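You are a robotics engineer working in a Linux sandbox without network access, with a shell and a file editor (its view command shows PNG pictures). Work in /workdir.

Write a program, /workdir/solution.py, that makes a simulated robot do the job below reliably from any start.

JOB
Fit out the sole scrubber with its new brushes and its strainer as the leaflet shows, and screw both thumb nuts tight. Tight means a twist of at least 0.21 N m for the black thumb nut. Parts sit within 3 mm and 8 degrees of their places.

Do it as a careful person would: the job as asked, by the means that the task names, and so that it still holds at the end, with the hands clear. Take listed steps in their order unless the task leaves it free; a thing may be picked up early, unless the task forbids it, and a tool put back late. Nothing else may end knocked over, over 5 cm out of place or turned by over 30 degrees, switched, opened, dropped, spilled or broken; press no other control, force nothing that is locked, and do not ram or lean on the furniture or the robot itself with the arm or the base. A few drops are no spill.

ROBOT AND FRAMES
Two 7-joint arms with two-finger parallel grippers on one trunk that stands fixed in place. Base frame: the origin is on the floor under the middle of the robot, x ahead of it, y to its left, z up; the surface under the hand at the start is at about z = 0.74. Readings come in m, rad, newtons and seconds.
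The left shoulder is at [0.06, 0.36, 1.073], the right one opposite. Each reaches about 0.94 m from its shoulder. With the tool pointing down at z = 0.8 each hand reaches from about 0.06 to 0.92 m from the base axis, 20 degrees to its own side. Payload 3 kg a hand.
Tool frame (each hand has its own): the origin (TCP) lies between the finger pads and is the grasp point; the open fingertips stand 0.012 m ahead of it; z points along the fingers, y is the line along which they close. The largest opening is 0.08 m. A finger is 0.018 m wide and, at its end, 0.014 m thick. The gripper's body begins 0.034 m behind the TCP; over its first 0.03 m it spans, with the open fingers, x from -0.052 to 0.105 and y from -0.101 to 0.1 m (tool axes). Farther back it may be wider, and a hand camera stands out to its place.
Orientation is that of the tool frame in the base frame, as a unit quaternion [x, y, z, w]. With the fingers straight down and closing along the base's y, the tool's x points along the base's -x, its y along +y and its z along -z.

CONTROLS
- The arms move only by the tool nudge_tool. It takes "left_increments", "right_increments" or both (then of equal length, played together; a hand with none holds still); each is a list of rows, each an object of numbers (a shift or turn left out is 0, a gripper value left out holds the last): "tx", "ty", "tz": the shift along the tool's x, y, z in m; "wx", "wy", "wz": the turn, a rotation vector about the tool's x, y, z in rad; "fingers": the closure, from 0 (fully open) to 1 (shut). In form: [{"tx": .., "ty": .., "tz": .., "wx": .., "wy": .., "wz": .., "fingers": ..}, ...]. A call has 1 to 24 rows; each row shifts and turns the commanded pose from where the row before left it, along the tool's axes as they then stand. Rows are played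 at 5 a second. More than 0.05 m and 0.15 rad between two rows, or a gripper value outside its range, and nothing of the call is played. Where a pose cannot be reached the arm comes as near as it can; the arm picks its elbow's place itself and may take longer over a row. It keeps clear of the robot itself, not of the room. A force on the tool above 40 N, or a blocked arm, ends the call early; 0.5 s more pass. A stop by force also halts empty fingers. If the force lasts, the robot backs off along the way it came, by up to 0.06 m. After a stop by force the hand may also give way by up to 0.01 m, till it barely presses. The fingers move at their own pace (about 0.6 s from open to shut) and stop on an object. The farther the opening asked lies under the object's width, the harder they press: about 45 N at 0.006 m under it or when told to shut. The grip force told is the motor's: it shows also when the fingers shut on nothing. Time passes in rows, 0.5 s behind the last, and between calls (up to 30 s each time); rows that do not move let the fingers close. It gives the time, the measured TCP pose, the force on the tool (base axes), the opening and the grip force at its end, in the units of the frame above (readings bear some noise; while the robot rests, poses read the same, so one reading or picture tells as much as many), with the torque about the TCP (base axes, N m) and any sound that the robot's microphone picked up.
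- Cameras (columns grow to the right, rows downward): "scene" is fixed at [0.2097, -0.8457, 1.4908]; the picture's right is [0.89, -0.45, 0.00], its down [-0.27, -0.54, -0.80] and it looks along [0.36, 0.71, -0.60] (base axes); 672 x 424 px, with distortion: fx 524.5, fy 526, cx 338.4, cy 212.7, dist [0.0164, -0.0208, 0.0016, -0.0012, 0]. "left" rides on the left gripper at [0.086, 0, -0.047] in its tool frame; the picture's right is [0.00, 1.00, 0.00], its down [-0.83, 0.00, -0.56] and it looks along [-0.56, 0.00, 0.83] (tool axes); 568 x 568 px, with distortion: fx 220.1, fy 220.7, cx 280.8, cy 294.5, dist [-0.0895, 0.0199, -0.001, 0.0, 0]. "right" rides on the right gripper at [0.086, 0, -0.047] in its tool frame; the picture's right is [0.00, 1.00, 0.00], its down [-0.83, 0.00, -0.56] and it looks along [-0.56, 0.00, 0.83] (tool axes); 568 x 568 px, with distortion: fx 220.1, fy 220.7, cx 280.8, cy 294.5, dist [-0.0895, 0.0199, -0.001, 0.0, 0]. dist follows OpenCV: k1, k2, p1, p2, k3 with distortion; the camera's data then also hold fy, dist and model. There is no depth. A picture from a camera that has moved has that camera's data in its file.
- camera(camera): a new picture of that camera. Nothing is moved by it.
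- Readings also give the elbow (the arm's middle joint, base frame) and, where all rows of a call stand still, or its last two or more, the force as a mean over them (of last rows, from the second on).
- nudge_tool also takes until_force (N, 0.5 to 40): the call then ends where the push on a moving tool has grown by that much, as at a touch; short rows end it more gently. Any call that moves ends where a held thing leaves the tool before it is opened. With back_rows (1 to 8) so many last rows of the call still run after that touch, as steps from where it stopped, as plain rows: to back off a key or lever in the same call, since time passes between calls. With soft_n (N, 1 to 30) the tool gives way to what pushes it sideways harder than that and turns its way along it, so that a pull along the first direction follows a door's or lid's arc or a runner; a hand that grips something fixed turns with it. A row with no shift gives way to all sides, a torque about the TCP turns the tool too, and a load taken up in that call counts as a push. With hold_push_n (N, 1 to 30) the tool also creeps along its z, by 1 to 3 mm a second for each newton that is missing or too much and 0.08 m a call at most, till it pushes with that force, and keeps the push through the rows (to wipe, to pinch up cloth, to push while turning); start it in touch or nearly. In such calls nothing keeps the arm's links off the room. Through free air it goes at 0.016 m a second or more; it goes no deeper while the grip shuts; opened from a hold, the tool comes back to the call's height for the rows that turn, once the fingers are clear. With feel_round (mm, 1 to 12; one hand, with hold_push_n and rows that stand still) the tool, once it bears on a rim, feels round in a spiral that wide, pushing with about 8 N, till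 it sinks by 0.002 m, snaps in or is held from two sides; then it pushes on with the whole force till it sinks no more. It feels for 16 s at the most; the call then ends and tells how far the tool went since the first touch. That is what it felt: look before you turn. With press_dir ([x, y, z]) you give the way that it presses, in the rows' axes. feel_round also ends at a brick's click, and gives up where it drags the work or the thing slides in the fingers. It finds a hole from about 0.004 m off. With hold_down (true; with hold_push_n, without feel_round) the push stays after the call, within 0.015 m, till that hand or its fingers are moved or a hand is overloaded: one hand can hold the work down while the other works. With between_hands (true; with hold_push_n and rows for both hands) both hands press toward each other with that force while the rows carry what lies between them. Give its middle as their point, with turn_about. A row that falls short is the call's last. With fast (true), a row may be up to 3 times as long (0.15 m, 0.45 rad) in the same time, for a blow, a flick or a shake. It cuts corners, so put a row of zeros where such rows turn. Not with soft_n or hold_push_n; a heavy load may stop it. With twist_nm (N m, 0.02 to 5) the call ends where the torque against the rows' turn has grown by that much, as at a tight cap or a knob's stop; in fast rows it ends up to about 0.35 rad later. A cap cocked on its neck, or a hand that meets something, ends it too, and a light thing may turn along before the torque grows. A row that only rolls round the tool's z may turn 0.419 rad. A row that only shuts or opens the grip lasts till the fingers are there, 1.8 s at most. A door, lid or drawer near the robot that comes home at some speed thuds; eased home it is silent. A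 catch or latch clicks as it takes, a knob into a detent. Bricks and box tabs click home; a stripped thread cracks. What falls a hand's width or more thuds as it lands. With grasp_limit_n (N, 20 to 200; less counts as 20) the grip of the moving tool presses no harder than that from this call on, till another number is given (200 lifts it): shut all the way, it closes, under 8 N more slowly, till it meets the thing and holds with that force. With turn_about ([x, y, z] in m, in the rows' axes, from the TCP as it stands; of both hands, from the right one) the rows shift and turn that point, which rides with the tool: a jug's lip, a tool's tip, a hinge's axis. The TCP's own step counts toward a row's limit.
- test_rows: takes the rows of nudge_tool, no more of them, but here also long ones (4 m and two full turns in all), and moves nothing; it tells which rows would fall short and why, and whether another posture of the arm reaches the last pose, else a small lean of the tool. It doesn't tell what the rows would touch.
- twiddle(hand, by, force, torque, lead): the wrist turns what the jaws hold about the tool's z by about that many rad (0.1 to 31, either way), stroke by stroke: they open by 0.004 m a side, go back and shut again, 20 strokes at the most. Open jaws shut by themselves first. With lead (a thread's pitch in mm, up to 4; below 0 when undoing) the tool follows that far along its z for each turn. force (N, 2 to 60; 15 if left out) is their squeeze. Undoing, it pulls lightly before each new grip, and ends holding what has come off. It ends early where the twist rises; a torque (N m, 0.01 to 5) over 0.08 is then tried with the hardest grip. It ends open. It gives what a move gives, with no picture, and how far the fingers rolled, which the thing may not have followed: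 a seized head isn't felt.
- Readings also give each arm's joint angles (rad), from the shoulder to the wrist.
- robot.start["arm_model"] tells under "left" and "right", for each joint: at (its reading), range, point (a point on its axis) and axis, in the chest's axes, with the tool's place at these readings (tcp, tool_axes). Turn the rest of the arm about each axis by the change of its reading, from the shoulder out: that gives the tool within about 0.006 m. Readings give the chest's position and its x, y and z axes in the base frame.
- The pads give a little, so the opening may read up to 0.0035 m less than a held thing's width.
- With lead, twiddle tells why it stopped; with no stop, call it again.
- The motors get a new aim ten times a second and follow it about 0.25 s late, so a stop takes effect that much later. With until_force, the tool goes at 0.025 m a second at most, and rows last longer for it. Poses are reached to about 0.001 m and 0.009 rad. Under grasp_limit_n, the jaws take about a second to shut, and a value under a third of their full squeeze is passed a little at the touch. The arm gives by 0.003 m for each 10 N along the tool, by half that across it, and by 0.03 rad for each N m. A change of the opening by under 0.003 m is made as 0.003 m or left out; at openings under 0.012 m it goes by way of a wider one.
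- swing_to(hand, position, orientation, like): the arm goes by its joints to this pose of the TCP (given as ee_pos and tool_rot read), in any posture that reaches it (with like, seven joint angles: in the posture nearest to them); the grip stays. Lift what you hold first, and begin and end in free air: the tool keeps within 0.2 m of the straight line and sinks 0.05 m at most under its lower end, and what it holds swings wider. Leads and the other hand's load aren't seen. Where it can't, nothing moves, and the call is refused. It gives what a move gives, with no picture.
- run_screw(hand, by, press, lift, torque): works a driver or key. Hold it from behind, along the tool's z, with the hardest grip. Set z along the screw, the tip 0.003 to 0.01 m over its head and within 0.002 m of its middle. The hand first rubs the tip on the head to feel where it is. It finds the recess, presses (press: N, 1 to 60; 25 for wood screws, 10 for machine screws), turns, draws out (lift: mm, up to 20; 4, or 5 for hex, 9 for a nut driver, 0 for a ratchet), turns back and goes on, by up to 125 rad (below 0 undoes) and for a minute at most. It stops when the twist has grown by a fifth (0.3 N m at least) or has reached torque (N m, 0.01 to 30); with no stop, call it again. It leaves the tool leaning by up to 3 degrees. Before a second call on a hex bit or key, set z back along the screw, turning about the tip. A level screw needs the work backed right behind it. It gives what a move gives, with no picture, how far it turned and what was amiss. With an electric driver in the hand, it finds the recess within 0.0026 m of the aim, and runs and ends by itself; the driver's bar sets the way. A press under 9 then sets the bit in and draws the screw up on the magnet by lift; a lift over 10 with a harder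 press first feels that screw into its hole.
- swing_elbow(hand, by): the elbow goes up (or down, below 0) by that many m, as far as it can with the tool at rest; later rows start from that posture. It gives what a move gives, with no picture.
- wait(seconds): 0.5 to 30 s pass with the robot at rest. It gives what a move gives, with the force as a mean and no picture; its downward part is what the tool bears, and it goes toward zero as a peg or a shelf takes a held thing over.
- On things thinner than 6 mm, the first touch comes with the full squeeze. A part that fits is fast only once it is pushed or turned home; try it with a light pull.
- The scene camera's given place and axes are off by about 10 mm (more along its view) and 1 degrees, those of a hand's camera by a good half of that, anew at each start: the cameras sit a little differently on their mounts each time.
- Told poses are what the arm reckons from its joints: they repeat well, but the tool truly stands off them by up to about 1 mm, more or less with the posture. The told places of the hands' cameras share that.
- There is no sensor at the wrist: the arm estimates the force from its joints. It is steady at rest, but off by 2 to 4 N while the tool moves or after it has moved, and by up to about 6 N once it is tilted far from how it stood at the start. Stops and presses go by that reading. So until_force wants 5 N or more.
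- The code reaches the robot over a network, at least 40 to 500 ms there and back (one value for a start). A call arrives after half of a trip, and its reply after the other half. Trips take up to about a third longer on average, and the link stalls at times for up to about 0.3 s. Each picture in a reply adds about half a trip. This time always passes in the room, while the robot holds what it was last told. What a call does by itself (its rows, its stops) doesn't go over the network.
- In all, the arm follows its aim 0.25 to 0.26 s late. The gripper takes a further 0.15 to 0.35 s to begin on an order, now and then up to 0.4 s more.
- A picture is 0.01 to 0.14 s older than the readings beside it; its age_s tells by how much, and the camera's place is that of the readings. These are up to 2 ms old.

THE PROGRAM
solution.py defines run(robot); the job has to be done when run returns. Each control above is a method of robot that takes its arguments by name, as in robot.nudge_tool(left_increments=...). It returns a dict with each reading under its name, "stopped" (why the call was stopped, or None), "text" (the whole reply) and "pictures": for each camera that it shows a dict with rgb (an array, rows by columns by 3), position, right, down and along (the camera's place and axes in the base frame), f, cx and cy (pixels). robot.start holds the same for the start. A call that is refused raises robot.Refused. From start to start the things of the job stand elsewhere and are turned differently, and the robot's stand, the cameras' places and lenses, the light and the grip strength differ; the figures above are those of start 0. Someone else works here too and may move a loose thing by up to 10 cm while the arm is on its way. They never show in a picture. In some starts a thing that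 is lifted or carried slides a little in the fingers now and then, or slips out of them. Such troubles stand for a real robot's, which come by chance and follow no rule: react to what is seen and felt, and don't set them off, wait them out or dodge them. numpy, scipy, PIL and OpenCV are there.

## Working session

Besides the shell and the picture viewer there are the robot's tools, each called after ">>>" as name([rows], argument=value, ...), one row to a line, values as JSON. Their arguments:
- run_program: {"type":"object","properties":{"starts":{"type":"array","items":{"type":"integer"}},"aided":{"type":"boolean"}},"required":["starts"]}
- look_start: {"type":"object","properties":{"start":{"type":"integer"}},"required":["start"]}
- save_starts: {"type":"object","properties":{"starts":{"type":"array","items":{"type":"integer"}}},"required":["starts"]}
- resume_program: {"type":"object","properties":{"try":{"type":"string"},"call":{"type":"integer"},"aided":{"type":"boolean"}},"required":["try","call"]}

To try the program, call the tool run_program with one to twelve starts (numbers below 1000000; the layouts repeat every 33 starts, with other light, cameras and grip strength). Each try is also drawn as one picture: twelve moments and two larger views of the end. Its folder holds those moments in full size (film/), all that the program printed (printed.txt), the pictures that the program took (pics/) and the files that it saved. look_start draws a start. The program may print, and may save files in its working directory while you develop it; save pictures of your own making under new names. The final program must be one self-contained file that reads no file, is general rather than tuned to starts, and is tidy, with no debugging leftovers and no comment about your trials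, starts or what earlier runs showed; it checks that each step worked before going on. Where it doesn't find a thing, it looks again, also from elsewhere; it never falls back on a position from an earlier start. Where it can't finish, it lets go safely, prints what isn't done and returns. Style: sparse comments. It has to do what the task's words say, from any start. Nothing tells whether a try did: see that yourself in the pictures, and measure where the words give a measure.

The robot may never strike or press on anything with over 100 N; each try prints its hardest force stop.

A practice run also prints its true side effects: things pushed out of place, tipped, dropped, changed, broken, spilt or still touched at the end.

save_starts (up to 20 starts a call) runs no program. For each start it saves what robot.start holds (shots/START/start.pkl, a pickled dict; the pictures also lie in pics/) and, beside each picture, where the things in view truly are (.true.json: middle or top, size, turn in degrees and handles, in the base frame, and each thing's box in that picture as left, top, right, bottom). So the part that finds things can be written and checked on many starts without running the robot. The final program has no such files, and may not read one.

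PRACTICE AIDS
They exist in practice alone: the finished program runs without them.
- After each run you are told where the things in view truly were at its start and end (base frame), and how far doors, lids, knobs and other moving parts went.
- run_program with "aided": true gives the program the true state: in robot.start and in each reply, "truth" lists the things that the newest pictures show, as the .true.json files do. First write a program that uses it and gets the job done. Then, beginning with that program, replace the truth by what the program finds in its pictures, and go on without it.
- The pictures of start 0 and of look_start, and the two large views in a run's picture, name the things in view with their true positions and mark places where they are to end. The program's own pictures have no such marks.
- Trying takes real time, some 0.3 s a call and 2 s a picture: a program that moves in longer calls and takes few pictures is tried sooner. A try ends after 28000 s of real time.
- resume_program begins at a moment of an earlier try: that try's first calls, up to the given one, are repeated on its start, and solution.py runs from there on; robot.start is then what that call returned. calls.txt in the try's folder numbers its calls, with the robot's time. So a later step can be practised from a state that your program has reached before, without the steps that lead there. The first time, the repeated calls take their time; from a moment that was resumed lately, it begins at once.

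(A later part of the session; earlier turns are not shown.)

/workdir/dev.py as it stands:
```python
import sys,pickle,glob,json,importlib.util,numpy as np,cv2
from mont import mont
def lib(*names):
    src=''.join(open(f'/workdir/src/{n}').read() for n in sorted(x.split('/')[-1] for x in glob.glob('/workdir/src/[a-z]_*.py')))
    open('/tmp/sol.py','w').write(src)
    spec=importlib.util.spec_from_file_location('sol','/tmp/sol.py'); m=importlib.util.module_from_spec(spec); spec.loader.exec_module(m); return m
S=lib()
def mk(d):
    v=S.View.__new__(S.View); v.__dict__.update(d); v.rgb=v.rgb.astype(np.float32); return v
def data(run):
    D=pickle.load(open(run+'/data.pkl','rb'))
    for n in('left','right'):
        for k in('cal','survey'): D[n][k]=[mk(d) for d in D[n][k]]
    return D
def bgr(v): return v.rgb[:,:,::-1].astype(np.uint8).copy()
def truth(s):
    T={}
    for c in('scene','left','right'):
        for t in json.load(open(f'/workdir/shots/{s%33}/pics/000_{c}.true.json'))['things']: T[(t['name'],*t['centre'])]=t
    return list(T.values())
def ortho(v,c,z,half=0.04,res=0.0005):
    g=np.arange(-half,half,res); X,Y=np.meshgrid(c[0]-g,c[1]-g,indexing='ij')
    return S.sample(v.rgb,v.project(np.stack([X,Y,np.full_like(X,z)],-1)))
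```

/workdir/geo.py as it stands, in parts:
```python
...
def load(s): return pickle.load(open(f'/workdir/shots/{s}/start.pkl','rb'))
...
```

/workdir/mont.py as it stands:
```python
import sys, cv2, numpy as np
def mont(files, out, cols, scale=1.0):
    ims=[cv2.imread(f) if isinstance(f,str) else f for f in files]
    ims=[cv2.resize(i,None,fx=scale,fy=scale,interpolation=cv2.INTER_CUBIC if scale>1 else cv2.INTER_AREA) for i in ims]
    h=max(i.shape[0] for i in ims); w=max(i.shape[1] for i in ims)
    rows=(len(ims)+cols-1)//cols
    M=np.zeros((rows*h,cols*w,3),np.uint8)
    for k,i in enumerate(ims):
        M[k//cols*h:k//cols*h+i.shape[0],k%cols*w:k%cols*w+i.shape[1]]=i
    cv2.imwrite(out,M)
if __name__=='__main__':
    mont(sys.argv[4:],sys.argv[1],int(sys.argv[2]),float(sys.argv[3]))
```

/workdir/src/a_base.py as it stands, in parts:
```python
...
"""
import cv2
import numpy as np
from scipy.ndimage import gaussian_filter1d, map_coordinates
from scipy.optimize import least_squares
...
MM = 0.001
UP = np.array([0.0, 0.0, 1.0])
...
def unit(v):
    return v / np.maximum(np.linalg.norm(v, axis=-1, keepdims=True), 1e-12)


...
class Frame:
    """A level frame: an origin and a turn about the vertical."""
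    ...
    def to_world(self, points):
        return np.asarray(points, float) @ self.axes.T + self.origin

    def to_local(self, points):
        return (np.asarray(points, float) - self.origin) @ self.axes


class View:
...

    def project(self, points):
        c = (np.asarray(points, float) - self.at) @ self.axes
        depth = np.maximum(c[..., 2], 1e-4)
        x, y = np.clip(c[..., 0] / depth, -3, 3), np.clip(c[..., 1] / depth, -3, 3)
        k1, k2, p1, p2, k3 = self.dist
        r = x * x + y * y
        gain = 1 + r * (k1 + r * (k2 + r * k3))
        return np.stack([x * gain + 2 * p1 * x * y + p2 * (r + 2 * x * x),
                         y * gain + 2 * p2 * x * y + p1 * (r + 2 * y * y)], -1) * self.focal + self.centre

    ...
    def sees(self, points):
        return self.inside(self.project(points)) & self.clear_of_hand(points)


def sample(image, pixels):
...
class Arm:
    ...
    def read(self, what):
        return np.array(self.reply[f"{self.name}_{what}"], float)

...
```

View /workdir/v/a.png

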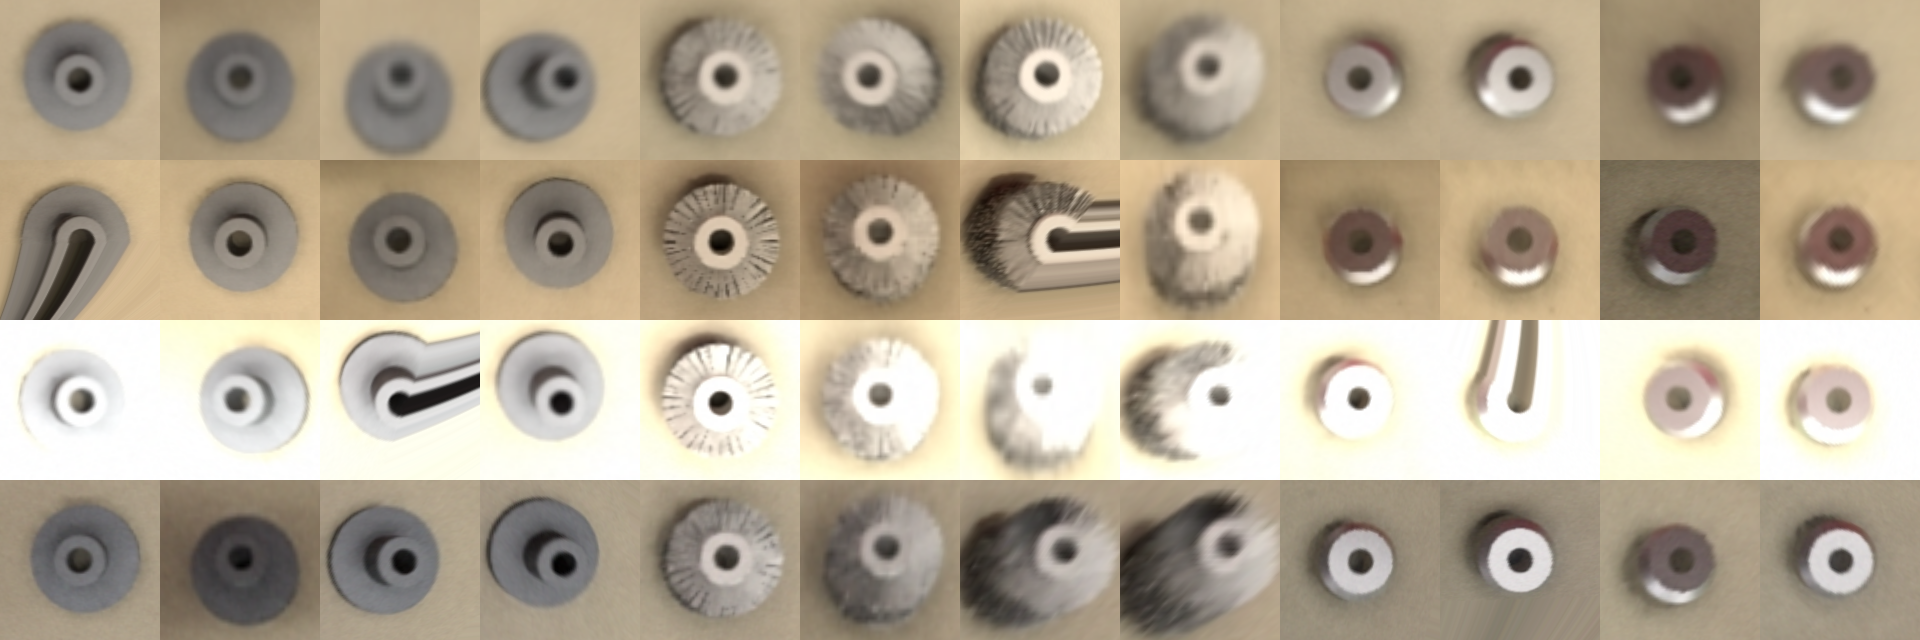

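```bash
cd /workdir && ls runs/005_start1 runs/004_start1 | tr '\n' ' '; python - <<'E'
from dev import *
import geo
def L(n):
    p=pickle.load(open(n,'rb')); 
    if isinstance(p,tuple): p=p[0]
    return p
for f in sorted(glob.glob('runs/005_start1/*.pkl'))[:2]: 
    p=pickle.load(open(f,'rb')); print(f,type(p), p.keys() if isinstance(p,dict) else len(p))
E
```

```text
runs/004_start1: B00.pkl B01.pkl B02.pkl B03.pkl B04.pkl B05.pkl B06.pkl B07.pkl B08.pkl B09.pkl B10.pkl B11.pkl black0.pkl black1.pkl black2.pkl blue0.pkl blue1.pkl blue2.pkl calls.txt disc0.pkl disc1.pkl disc2.pkl film film.png flange0.pkl flange1.pkl flange2.pkl leaf0.pkl leaf1.pkl nut0.pkl nut1.pkl nut2.pkl pics printed.txt solution.py spacer0.pkl spacer1.pkl spacer2.pkl strainer0.pkl strainer1.pkl strainer2.pkl strip0.pkl strip1.pkl strip2.pkl white0.pkl white1.pkl white2.pkl  runs/005_start1: black_done.pkl black_grip.pkl black_in.pkl black_over.pkl black_up.pkl blue_done.pkl blue_grip.pkl blue_in.pkl blue_over.pkl blue_up.pkl calls.txt disc_done.pkl disc_grip.pkl disc_in.pkl disc_over.pkl disc_up.pkl end.pkl film film.png flange_done.pkl flange_grip.pkl flange_in.pkl flange_over.pkl flange_up.pkl nut_grip.pkl nut_in.pkl nut_over.pkl nut_up.pkl pics printed.txt solution.py spacer1_done.pkl spacer1_grip.pkl spacer1_in.pkl spacer1_over.pkl spacer1_up.pkl spacer2_done.pkl spacer2_grip.pkl spacer2_in.pkl spacer2_over.pkl spacer2_up.pkl strainer_done.pkl strainer_grip.pkl strainer_in.pkl strainer_over.pkl strainer_up.pkl strip_grip.pkl strip_up.pkl white_done.pkl white_grip.pkl white_in.pkl white_over.pkl white_up.pkl runs/005_start1/black_done.pkl <class 'dict'> dict_keys(['position', 'right', 'down', 'along', 'f', 'cx', 'cy', 'fy', 'dist', 'model', 'age_s', 'rgb', 'tcp', 'R', 'gap'])
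runs/005_start1/black_grip.pkl <class 'dict'> dict_keys(['position', 'right', 'down', 'along', 'f', 'cx', 'cy', 'fy', 'dist', 'model', 'age_s', 'rgb', 'tcp', 'R', 'gap'])
```

```bash
cd /workdir && python - <<'E'
from dev import *
ims=[]
for n in ('strip','nut','strainer','disc','spacer1','white','flange','black'):
    for k in (('grip','up') if n=='strip' else ('grip','over')):
        p=pickle.load(open(f'runs/005_start1/{n}_{k}.pkl','rb'))
        ims.append(p['rgb'][200:480,140:420,::-1].copy())
mont(ims,'v/a.png',6,1.15)
E
```

```text
(no output)
```

View /workdir/v/a.png

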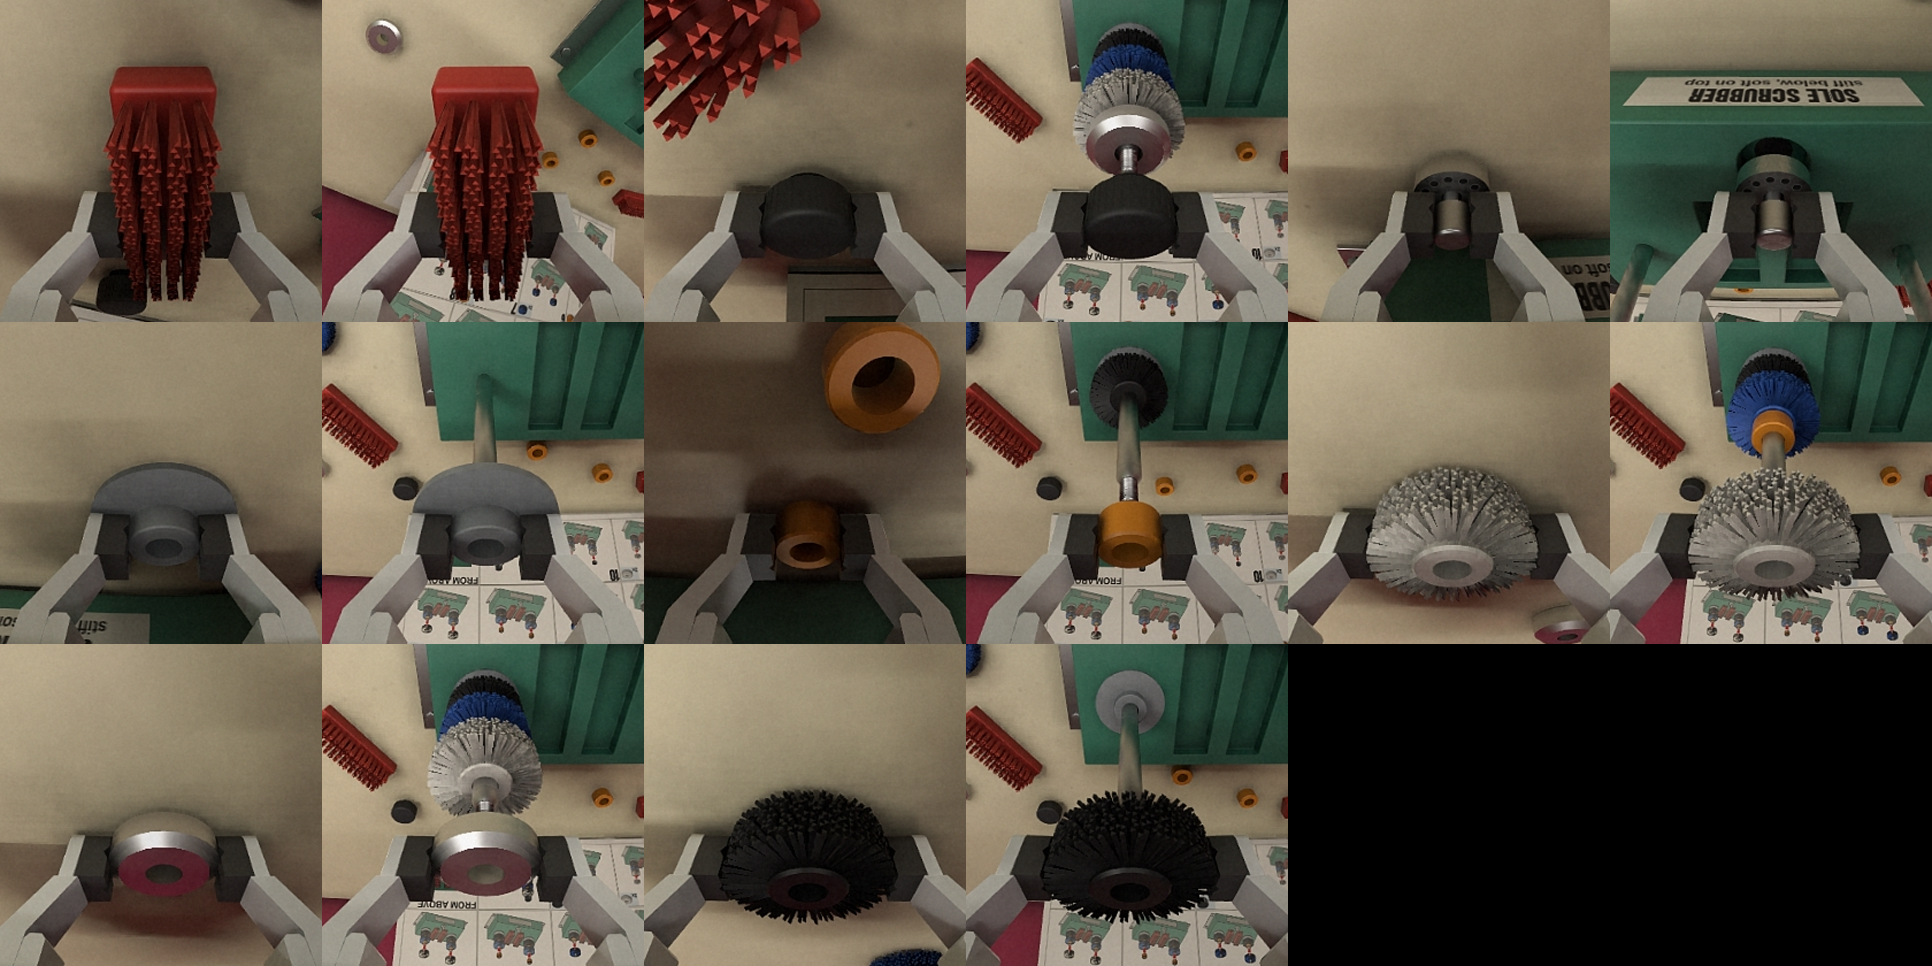

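```bash
cd /workdir && cat > src/b_parts.py <<'E'


# ---------------------------------------------------------------- shapes

class Solid:
    """An upright prism whose ground plan is a rectangle grown by a radius."""

    def __init__(self, radius, bottom, top, half=(0.0, 0.0), frame=Frame(0, 0, 0, 0)):
        self.radius, self.bottom, self.top, self.half, self.frame = radius, bottom, top, np.array(half), frame

    def at(self, frame):
        return Solid(self.radius, self.bottom, self.top, self.half, frame)

    def distance(self, points):
        p = self.frame.to_local(points)
        q = np.abs(p[..., :2]) - self.half
        level = np.linalg.norm(np.maximum(q, 0), axis=-1) + np.minimum(q.max(-1), 0) - self.radius
        rise = np.maximum(p[..., 2] - self.top, self.bottom - p[..., 2])
        return np.hypot(np.maximum(level, 0), np.maximum(rise, 0)) + np.minimum(np.maximum(level, rise), 0)

    def rim(self, z):
        """Points round the prism at that height, with their outward normals."""
        if not self.half.any():
            angle = np.linspace(0, 2 * np.pi, 16 if self.radius < 0.01 else 32, endpoint=False)
            normals = np.c_[np.cos(angle), np.sin(angle), 0 * angle]
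            return self.radius * normals + z * UP, normals
        points, normals = [], []
        for axis, sign in product((0, 1), (-1, 1)):
            normal, along = sign * np.eye(3)[axis], np.eye(3)[1 - axis]
            for share in np.linspace(-0.9, 0.9, 16 if self.half[1 - axis] > 0.02 else 8):
                points.append(normal * (self.half[axis] + self.radius) + along * share * self.half[1 - axis] + z * UP)
                normals.append(normal)
        return np.array(points), np.array(normals)


def hidden(points, eye, solids, depth, steps):
    rays = points[..., None, :] + unit(eye - points)[..., None, :] * np.linspace(0, depth, steps + 1)[1:, None]
    return np.any([(solid.distance(rays) < -0.0003).any(-1) for solid in solids], 0)


class Kind:
    """A sort of part. Sections are (radius, bottom, top) and all sizes are in mm."""

    def __init__(self, name, colour, sections, grip_height, width, bore=6.5, half=(0, 0)):
        self.name, self.colour, self.grip_height, self.width = name, colour, grip_height * MM, width * MM
        self.solids = [Solid(*np.multiply(section, MM), np.multiply(half, MM)) for section in sections]
        self.height = max(solid.top for solid in self.solids)
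        self.radius = max(solid.radius + np.hypot(*solid.half) for solid in self.solids)
        self.round = not any(half)
        rims = [solid.rim(solid.top) for solid in self.solids] + [self.solids[0].rim(0.0)]
        if bore:
            rims.append(Solid(bore * MM, 0, 0).rim(self.height))
        self.points, self.normals = (np.concatenate(column) for column in zip(*rims))
        widest = self.solids[0]
        self.face = widest.rim(widest.top)[0] * [0.75, 0.75, 1]


RING = [(28, 0, 19), (13, 19, 20)]
STRAINER = Kind("strainer", "metal", [(15, 0, 10), (6.7, 10, 28)], 24, 13, bore=0)
STRIP = Kind("red strip brush", "red", [(2, 0, 12), (1, 12, 34)], 27, 29.2, bore=0, half=(48, 13))
DISC = Kind("splash disc", "pale", [(28, 0, 3), (12.5, 3, 14)], 16.5, 24.6)
BLACK_RING = Kind("black ring", "black", RING, 14, 56.4)
BLUE_RING = Kind("blue ring", "blue", RING, 14, 56.4)
WHITE_RING = Kind("white ring", "pale", RING, 14, 56.4)
SPACER = Kind("spacer", "orange", [(12, 0, 14)], 14, 23)
FLANGE = Kind("clamp flange", "metal", [(20, 0, 8.5), (16, 8.5, 12)], 13.5, 37.5)
NUT = Kind("thumb nut", "black", [(16, 4, 19.5)], 17, 30.5, bore=0)
STACK = (DISC, BLACK_RING, SPACER, BLUE_RING, SPACER, WHITE_RING, FLANGE, NUT)
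KIT = [STRAINER, STRIP, STRIP] + 2 * list(STACK)


# ---------------------------------------------------------------- finding parts

def outline(kind, frame, view, screens=()):
    """The part's edges that the view shows: points and level normals in the base frame."""
    shown = ~hidden(kind.points, frame.to_local(view.at), kind.solids, 0.03, 12)
    points, normals = frame.to_world(kind.points[shown]), kind.normals[shown] @ frame.axes.T
    shown = view.sees(points)
    if screens:
        shown &= ~hidden(points, view.at, screens, 0.2, 40)
    return points[shown], normals[shown]


def edge_match(kind, frame, view, shifts, screens=()):
    """How well the picture's edges run along the part's, for each shift of the part."""
    points, normals = outline(kind, frame, view, screens)
    if len(points) < 0.3 * len(kind.points):
        return None
    along = unit(view.project(points + MM * np.cross(UP, normals)) - view.project(points))
    wanted = np.c_[along[:, 1] ** 2 - along[:, 0] ** 2, -2 * along[:, 0] * along[:, 1]]
    return (sample(view.edges[..., :2], view.project(points + shifts[:, None])) * wanted).sum(-1).mean(-1)
E
python - <<'E'
s=open('/workdir/src/a_base.py').read()
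s=s.replace('''import cv2
import numpy as np
''','''from functools import cached_property
from itertools import product

import cv2
import numpy as np
''')
s=s.replace('''    def project(self, points):''','''    @cached_property
    def edges(self):
        """Per pixel: the edge's doubled direction (cosine, sine) and its strength, all up to 1."""
        smooth = cv2.GaussianBlur(np.log(self.rgb + 30), (0, 0), 0.7)
        gy, gx = np.gradient(smooth, axis=(0, 1))
        field = np.dstack([(gx * gx - gy * gy).mean(2), (2 * gx * gy).mean(2), (gx * gx + gy * gy).mean(2)])
        return field / (cv2.dilate(field[..., 2], np.ones((3, 3))) + 0.02 ** 2)[..., None]

    def project(self, points):''')
open('/workdir/src/a_base.py','w').write(s)
E
cat > t1.py <<'E'
from dev import *
import time
ims=[]
for s in (0,10,26,29):
    D=data(f'runs/008_start{s}')
    V=[v for n in('left','right') for k in('cal','survey') for v in D[n][k]]
    body=S.Frame(*D['right']['body'])
    t=time.time()
    X,Y=np.meshgrid(np.arange(1.0,0.28,-0.003),np.arange(0.72,-0.72,-0.003),indexing='ij'); P=np.stack([X,Y,0*X+0.752],-1)
    num=0;den=1e-9
    for v in V:
        e=cv2.GaussianBlur(S.sample(v.edges[...,2],v.project(P)),(0,0),2.0)
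        d=v.at-P; w=v.sees(P)*(d[...,2]/(d*d).sum(-1))**3
        for h in (0.0,-0.02):
            q=body.to_local(P+d*((body.origin[2]+h-0.752)/d[...,2:]))
            w=w*(np.abs(q[...,:2])>S.BODY_HALF+0.004).any(-1)
        num=num+w*np.log(e+0.02); den=den+w
    o=np.exp(num/den)*(den>1e-6)
    print(time.time()-t)
    ims.append(np.dstack([np.clip(o*500,0,255).astype(np.uint8)]*3))
mont(ims,'v/a.png',2,2)
E
python t1.py
```

```text
1.1816143989562988
1.058990478515625
1.0546913146972656
1.0541059970855713
```

View /workdir/v/a.png

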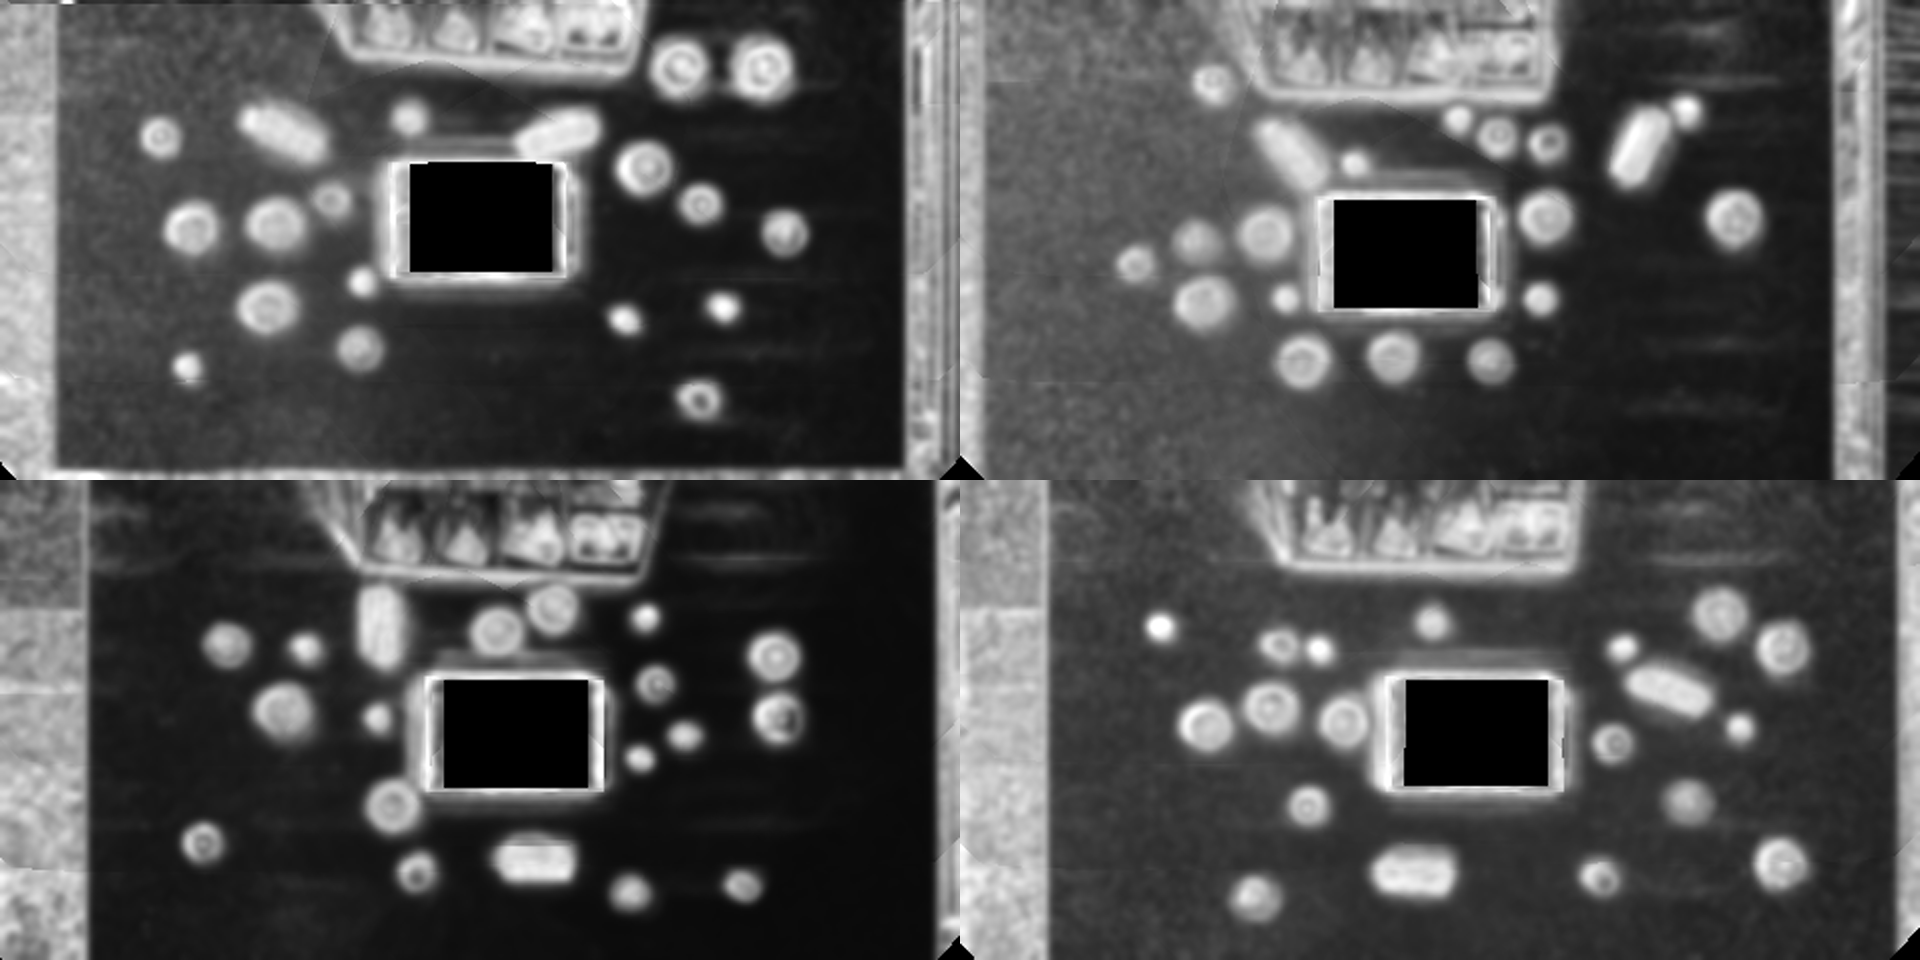

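```bash
cd /workdir && cat >> src/b_parts.py <<'E'


def nearest_views(views, point, screens, count):
    usable = [v for v in views if v.sees(point) and not hidden(point, v.at, screens, 0.2, 40)]
    return sorted(usable, key=lambda v: np.linalg.norm(v.at - point) ** 2 / (v.at - point)[2])[:count]


def tint(kind, frame, views):
    """The colour of the part's top against that of the table round it."""
    around = frame.to_world(Solid(kind.radius + 0.014, 0, 0).rim(0)[0])
    tints = []
    for view in views:
        colours = sample(view.rgb, view.project(around))
        tints.append(np.median(sample(view.rgb, view.project(frame.to_world(kind.face))), 0) / np.median(colours, 0))
    return np.median(tints, 0)


def grid(reach, step):
    steps = np.arange(-reach, reach + step / 2, step)
    return np.array([(x, y, 0) for x, y in product(steps, steps)])


def search(kind, frame, views, reach, step, screens=()):
    """The best match near the frame: (score, frame)."""
    shifts = grid(reach, step)
    scores = [edge_match(kind, frame, view, shifts, screens) for view in views]
    scores = [s for s in scores if s is not None]
    if not scores:
        return 0.0, frame
    scores = np.mean(scores, 0)
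    return scores.max(), Frame(*(frame.origin + shifts[scores.argmax()]), frame.yaw)
E
cat > t2.py <<'E'
from dev import *
import time
np.set_printoptions(precision=2,suppress=True,linewidth=200)
K=[S.DISC,S.WHITE_RING,S.SPACER,S.FLANGE,S.NUT,S.STRAINER]
NM={'splash disc':S.DISC,'black brush ring':S.BLACK_RING,'blue brush ring':S.BLUE_RING,'white brush ring':S.WHITE_RING,'orange spacer':S.SPACER,'clamp flange':S.FLANGE,'red strip brush':S.STRIP,'drain strainer':S.STRAINER,'nut':S.NUT}
R={}
extra={27:[('drain strainer',.668,-.165)],29:[('drain strainer',.789,.012),('nut',.39,-.233),('nut',.367,.277)],26:[('drain strainer',.617,-.31),('nut',.392,-.395),('nut',.382,.055)],0:[('drain strainer',.824,.105),('nut',.40,-.33),('nut',.70,.222)],10:[('nut',.458,-.222),('nut',.604,.456),('drain strainer',.785,-.162)]}
for s in (0,3,10,12,15,20,26,27,29,31):
    D=data(f'runs/008_start{s}')
    V=[v for n in('left','right') for k in('cal','survey') for v in D[n][k]]
    body=S.Frame(*D['right']['body']); scr=[S.Solid(0,-0.05,0,S.BODY_HALF,body)]
    T=truth(s)+[dict(name=n,centre=(x,y,0)) for n,x,y in extra.get(s,[])]
    for t in T:
        k=NM[t['name']]
        if k is S.STRIP: continue
        f=S.Frame(*t['centre'][:2],0.74,0); vs=S.nearest_views(V,f.origin+0.01*S.UP,scr,4)
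        r=[S.search(q,f,vs,0.012,0.0015,scr) for q in K]
        sc,g=S.search(k,f,vs,0.012,0.001,scr)
        R.setdefault(t['name'],[]).append([*[x[0] for x in r],*S.tint(k,g,vs),*(g.origin-f.origin)[:2]*1000,s])
print([k.name for k in K])
for n,r in R.items():
    r=np.array(r); print(n)
    if len(r)<10: print(r); continue
    print(' min',r.min(0)); print(' med',np.median(r,0)); print(' max',r.max(0))
    own=np.median(r[:,:6],0).argmax(); print(' margin',np.sort(r[:,own]-np.delete(r[:,:6],own,1).max(1))[:5])
E
time python t2.py
```

```text
['splash disc', 'white ring', 'spacer', 'clamp flange', 'thumb nut', 'strainer']
splash disc
 min [ 0.38  0.2   0.33  0.22  0.19  0.22  0.62  0.67  0.81 -1.   -2.    0.  ]
 med [ 0.54  0.25  0.41  0.26  0.26  0.25  0.65  0.71  0.85  0.    0.   17.5 ]
 max [ 0.6   0.31  0.49  0.3   0.3   0.29  0.85  0.85  0.88  2.    2.   31.  ]
 margin [0.05 0.05 0.06 0.07 0.08]
black brush ring
 min [ 0.27  0.3   0.16  0.13  0.13  0.1   0.12  0.12  0.14 -1.   -2.    0.  ]
 med [ 0.33  0.4   0.19  0.15  0.19  0.13  0.16  0.15  0.18  0.    0.   17.5 ]
 max [ 0.43  0.54  0.29  0.19  0.32  0.19  0.19  0.19  0.22  2.    2.   31.  ]
 margin [-0.05 -0.03  0.01  0.02  0.02]
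orange spacer
 min [ 0.21  0.11  0.38  0.22  0.18  0.23  1.    0.73  0.28 -3.   -2.    0.  ]
 med [ 0.29  0.19  0.59  0.27  0.27  0.31  1.11  0.77  0.36  0.    0.   17.5 ]
 max [ 0.33  0.24  0.66  0.31  0.35  0.4   1.21  0.9   0.54  2.    2.   31.  ]
 margin [0.09 0.11 0.17 0.17 0.17]
blue brush ring
 min [ 0.26  0.37  0.14  0.11  0.14  0.1   0.13  0.3   0.75 -2.   -2.    0.  ]
 med [ 0.33  0.46  0.23  0.16  0.2   0.13  0.2   0.36  0.8   0.    0.   17.5 ]
 max [ 0.45  0.52  0.31  0.2   0.32  0.21  0.25  0.41  0.94  2.    2.   31.  ]
 margin [0.01 0.03 0.03 0.03 0.04]
white brush ring
 min [ 0.2   0.26  0.16  0.08  0.09  0.1   0.81  0.82  0.92 -1.   -1.    0.  ]
 med [ 0.25  0.42  0.22  0.12  0.16  0.12  0.86  0.89  0.99  0.    0.   17.5 ]
 max [ 0.31  0.47  0.28  0.19  0.24  0.17  0.97  0.94  1.04  2.    2.   31.  ]
 margin [0.05 0.06 0.08 0.09 0.13]
clamp flange
 min [ 0.18  0.15  0.15  0.34  0.23  0.18  0.6   0.38  0.49 -2.   -1.    0.  ]
 med [ 0.26  0.2   0.22  0.49  0.31  0.25  0.71  0.6   0.71  0.    0.   17.5 ]
 max [ 0.31  0.26  0.27  0.53  0.46  0.33  1.25  1.37  1.61  2.    2.   31.  ]
 margin [0.05 0.05 0.08 0.11 0.11]
drain strainer
[[ 0.2   0.19  0.28  0.28  0.3   0.43  0.49  0.44  0.51  0.    3.    0.  ]
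 [ 0.2   0.18  0.21  0.29  0.48  0.31  0.28  0.28  0.33  5.   -2.   10.  ]
 [ 0.11  0.11  0.17  0.24  0.26  0.37  0.83  0.81  0.84 -2.    0.   26.  ]
 [ 0.16  0.15  0.21  0.3   0.36  0.45  0.57  0.58  0.67  0.   -1.   27.  ]
 [ 0.15  0.13  0.24  0.3   0.25  0.4   0.44  0.4   0.48  1.    0.   29.  ]]
nut
[[  0.23   0.2    0.25   0.28   0.53   0.38   0.37   0.39   0.44  -1.     2.     0.  ]
 [  0.14   0.16   0.18   0.28   0.4    0.28   0.26   0.24   0.29  -3.     1.     0.  ]
 [  0.     0.01   0.01   0.01   0.01   0.01   1.     1.     1.    -1.    -9.    10.  ]
 [  0.15   0.15   0.18   0.25   0.47   0.25   0.25   0.25   0.31  -4.    -2.    10.  ]
 [  0.16   0.14   0.25   0.22   0.53   0.33   0.49   0.48   0.47  -4.    -2.    26.  ]
 [  0.02   0.02   0.02   0.03   0.04   0.03   0.98   0.99   0.99  10.    12.    26.  ]
 [  0.2    0.18   0.22   0.31   0.43   0.33   0.38   0.39   0.46  10.   -11.    29.  ]
 [  0.54   0.22   0.39   0.25   0.23   0.23   0.74   0.78   0.91   9.     0.    29.  ]]
real	0m22.822s
user	0m22.847s
sys	0m0.172s
```

```bash
cd /workdir && cat > t3.py <<'E'
from dev import *
from scipy.optimize import minimize
np.set_printoptions(precision=3,suppress=True,linewidth=200)
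def model(p):
    x,y,yaw,lean,w=p; f=S.Frame(x,y,0.74,yaw); up=np.array([np.sin(lean),0,np.cos(lean)]); Y=np.array([0,1.,0])
    a=np.linspace(-1,1,30)[:,None]*w*Y; h=np.linspace(0.01,0.2,15)[:,None]*up
    return f.to_world(np.r_[a,h+w*Y,h-w*Y]), np.r_[[Y]*30,[up]*30]@f.axes.T
def score(p,V):
    P,T=model(p); s=0;n=0
    for v,E in V:
        m=v.sees(P); px=v.project(P); al=S.unit(v.project(P+0.001*T)-px)
        w=np.c_[al[:,1]**2-al[:,0]**2,-2*al[:,0]*al[:,1]]
        s+=((S.sample(E,px)*w).sum(1)*m).sum(); n+=m.sum()
    return s/max(n,1)
ims=[]
for s in (0,3,10,12,15,20,26,27,29,31):
    D=data(f'runs/008_start{s}'); body=S.Frame(*D['right']['body'])
    V=[v for n in('left','right') for v in D[n]['survey'][1:4]]
    VV=[(v,cv2.GaussianBlur(v.edges[...,:2],(0,0),3)) for v in V]
    best=max(([body.origin[0]+dx,body.origin[1]+dy,yaw,0.42,0.205] for dx in np.arange(.22,.3,.01) for dy in np.arange(-.04,.041,.01) for yaw in np.arange(-.12,.121,.03)),key=lambda p:score(p,VV))
    for VV in (VV,[(v,v.edges[...,:2].copy()) for v in V]):
        sc=np.array([.005,.005,.02,.03,.005]); r=minimize(lambda q:-score(best+q*sc,VV),np.zeros(5),method='Nelder-Mead',options=dict(initial_simplex=np.r_[[np.zeros(5)],np.eye(5)],maxfev=400)); best=best+r.x*sc
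    print(s,best-np.r_[body.origin[:2],0,0,0],round(-r.fun,2))
    if s in(0,26,12):
        for v in V[1:3]:
            im=bgr(v)
            for u in v.project(model(best)[0]): cv2.circle(im,tuple(map(int,u)),1,(0,0,255),-1)
            ims.append(im[150:450])
mont(ims,'v/a.png',2,1.3)
E
time python t3.py
```

```text
0 [ 0.256 -0.013 -0.065  0.524  0.209] 0.68
3 [0.253 0.002 0.004 0.451 0.211] 0.57
10 [ 0.256  0.004 -0.01   0.458  0.21 ] 0.56
12 [ 0.238 -0.013 -0.002  0.486  0.206] 0.52
15 [ 0.251 -0.    -0.001  0.473  0.21 ] 0.68
20 [ 0.258 -0.013 -0.02   0.508  0.208] 0.72
26 [ 0.255  0.028 -0.043  0.458  0.204] 0.68
27 [ 0.264 -0.006  0.015  0.436  0.204] 0.4
29 [ 0.268  0.067 -0.011  0.477  0.212] 0.69
31 [ 0.26   0.046 -0.034  0.506  0.208] 0.63
real	0m10.018s
user	0m10.021s
sys	0m0.184s
```

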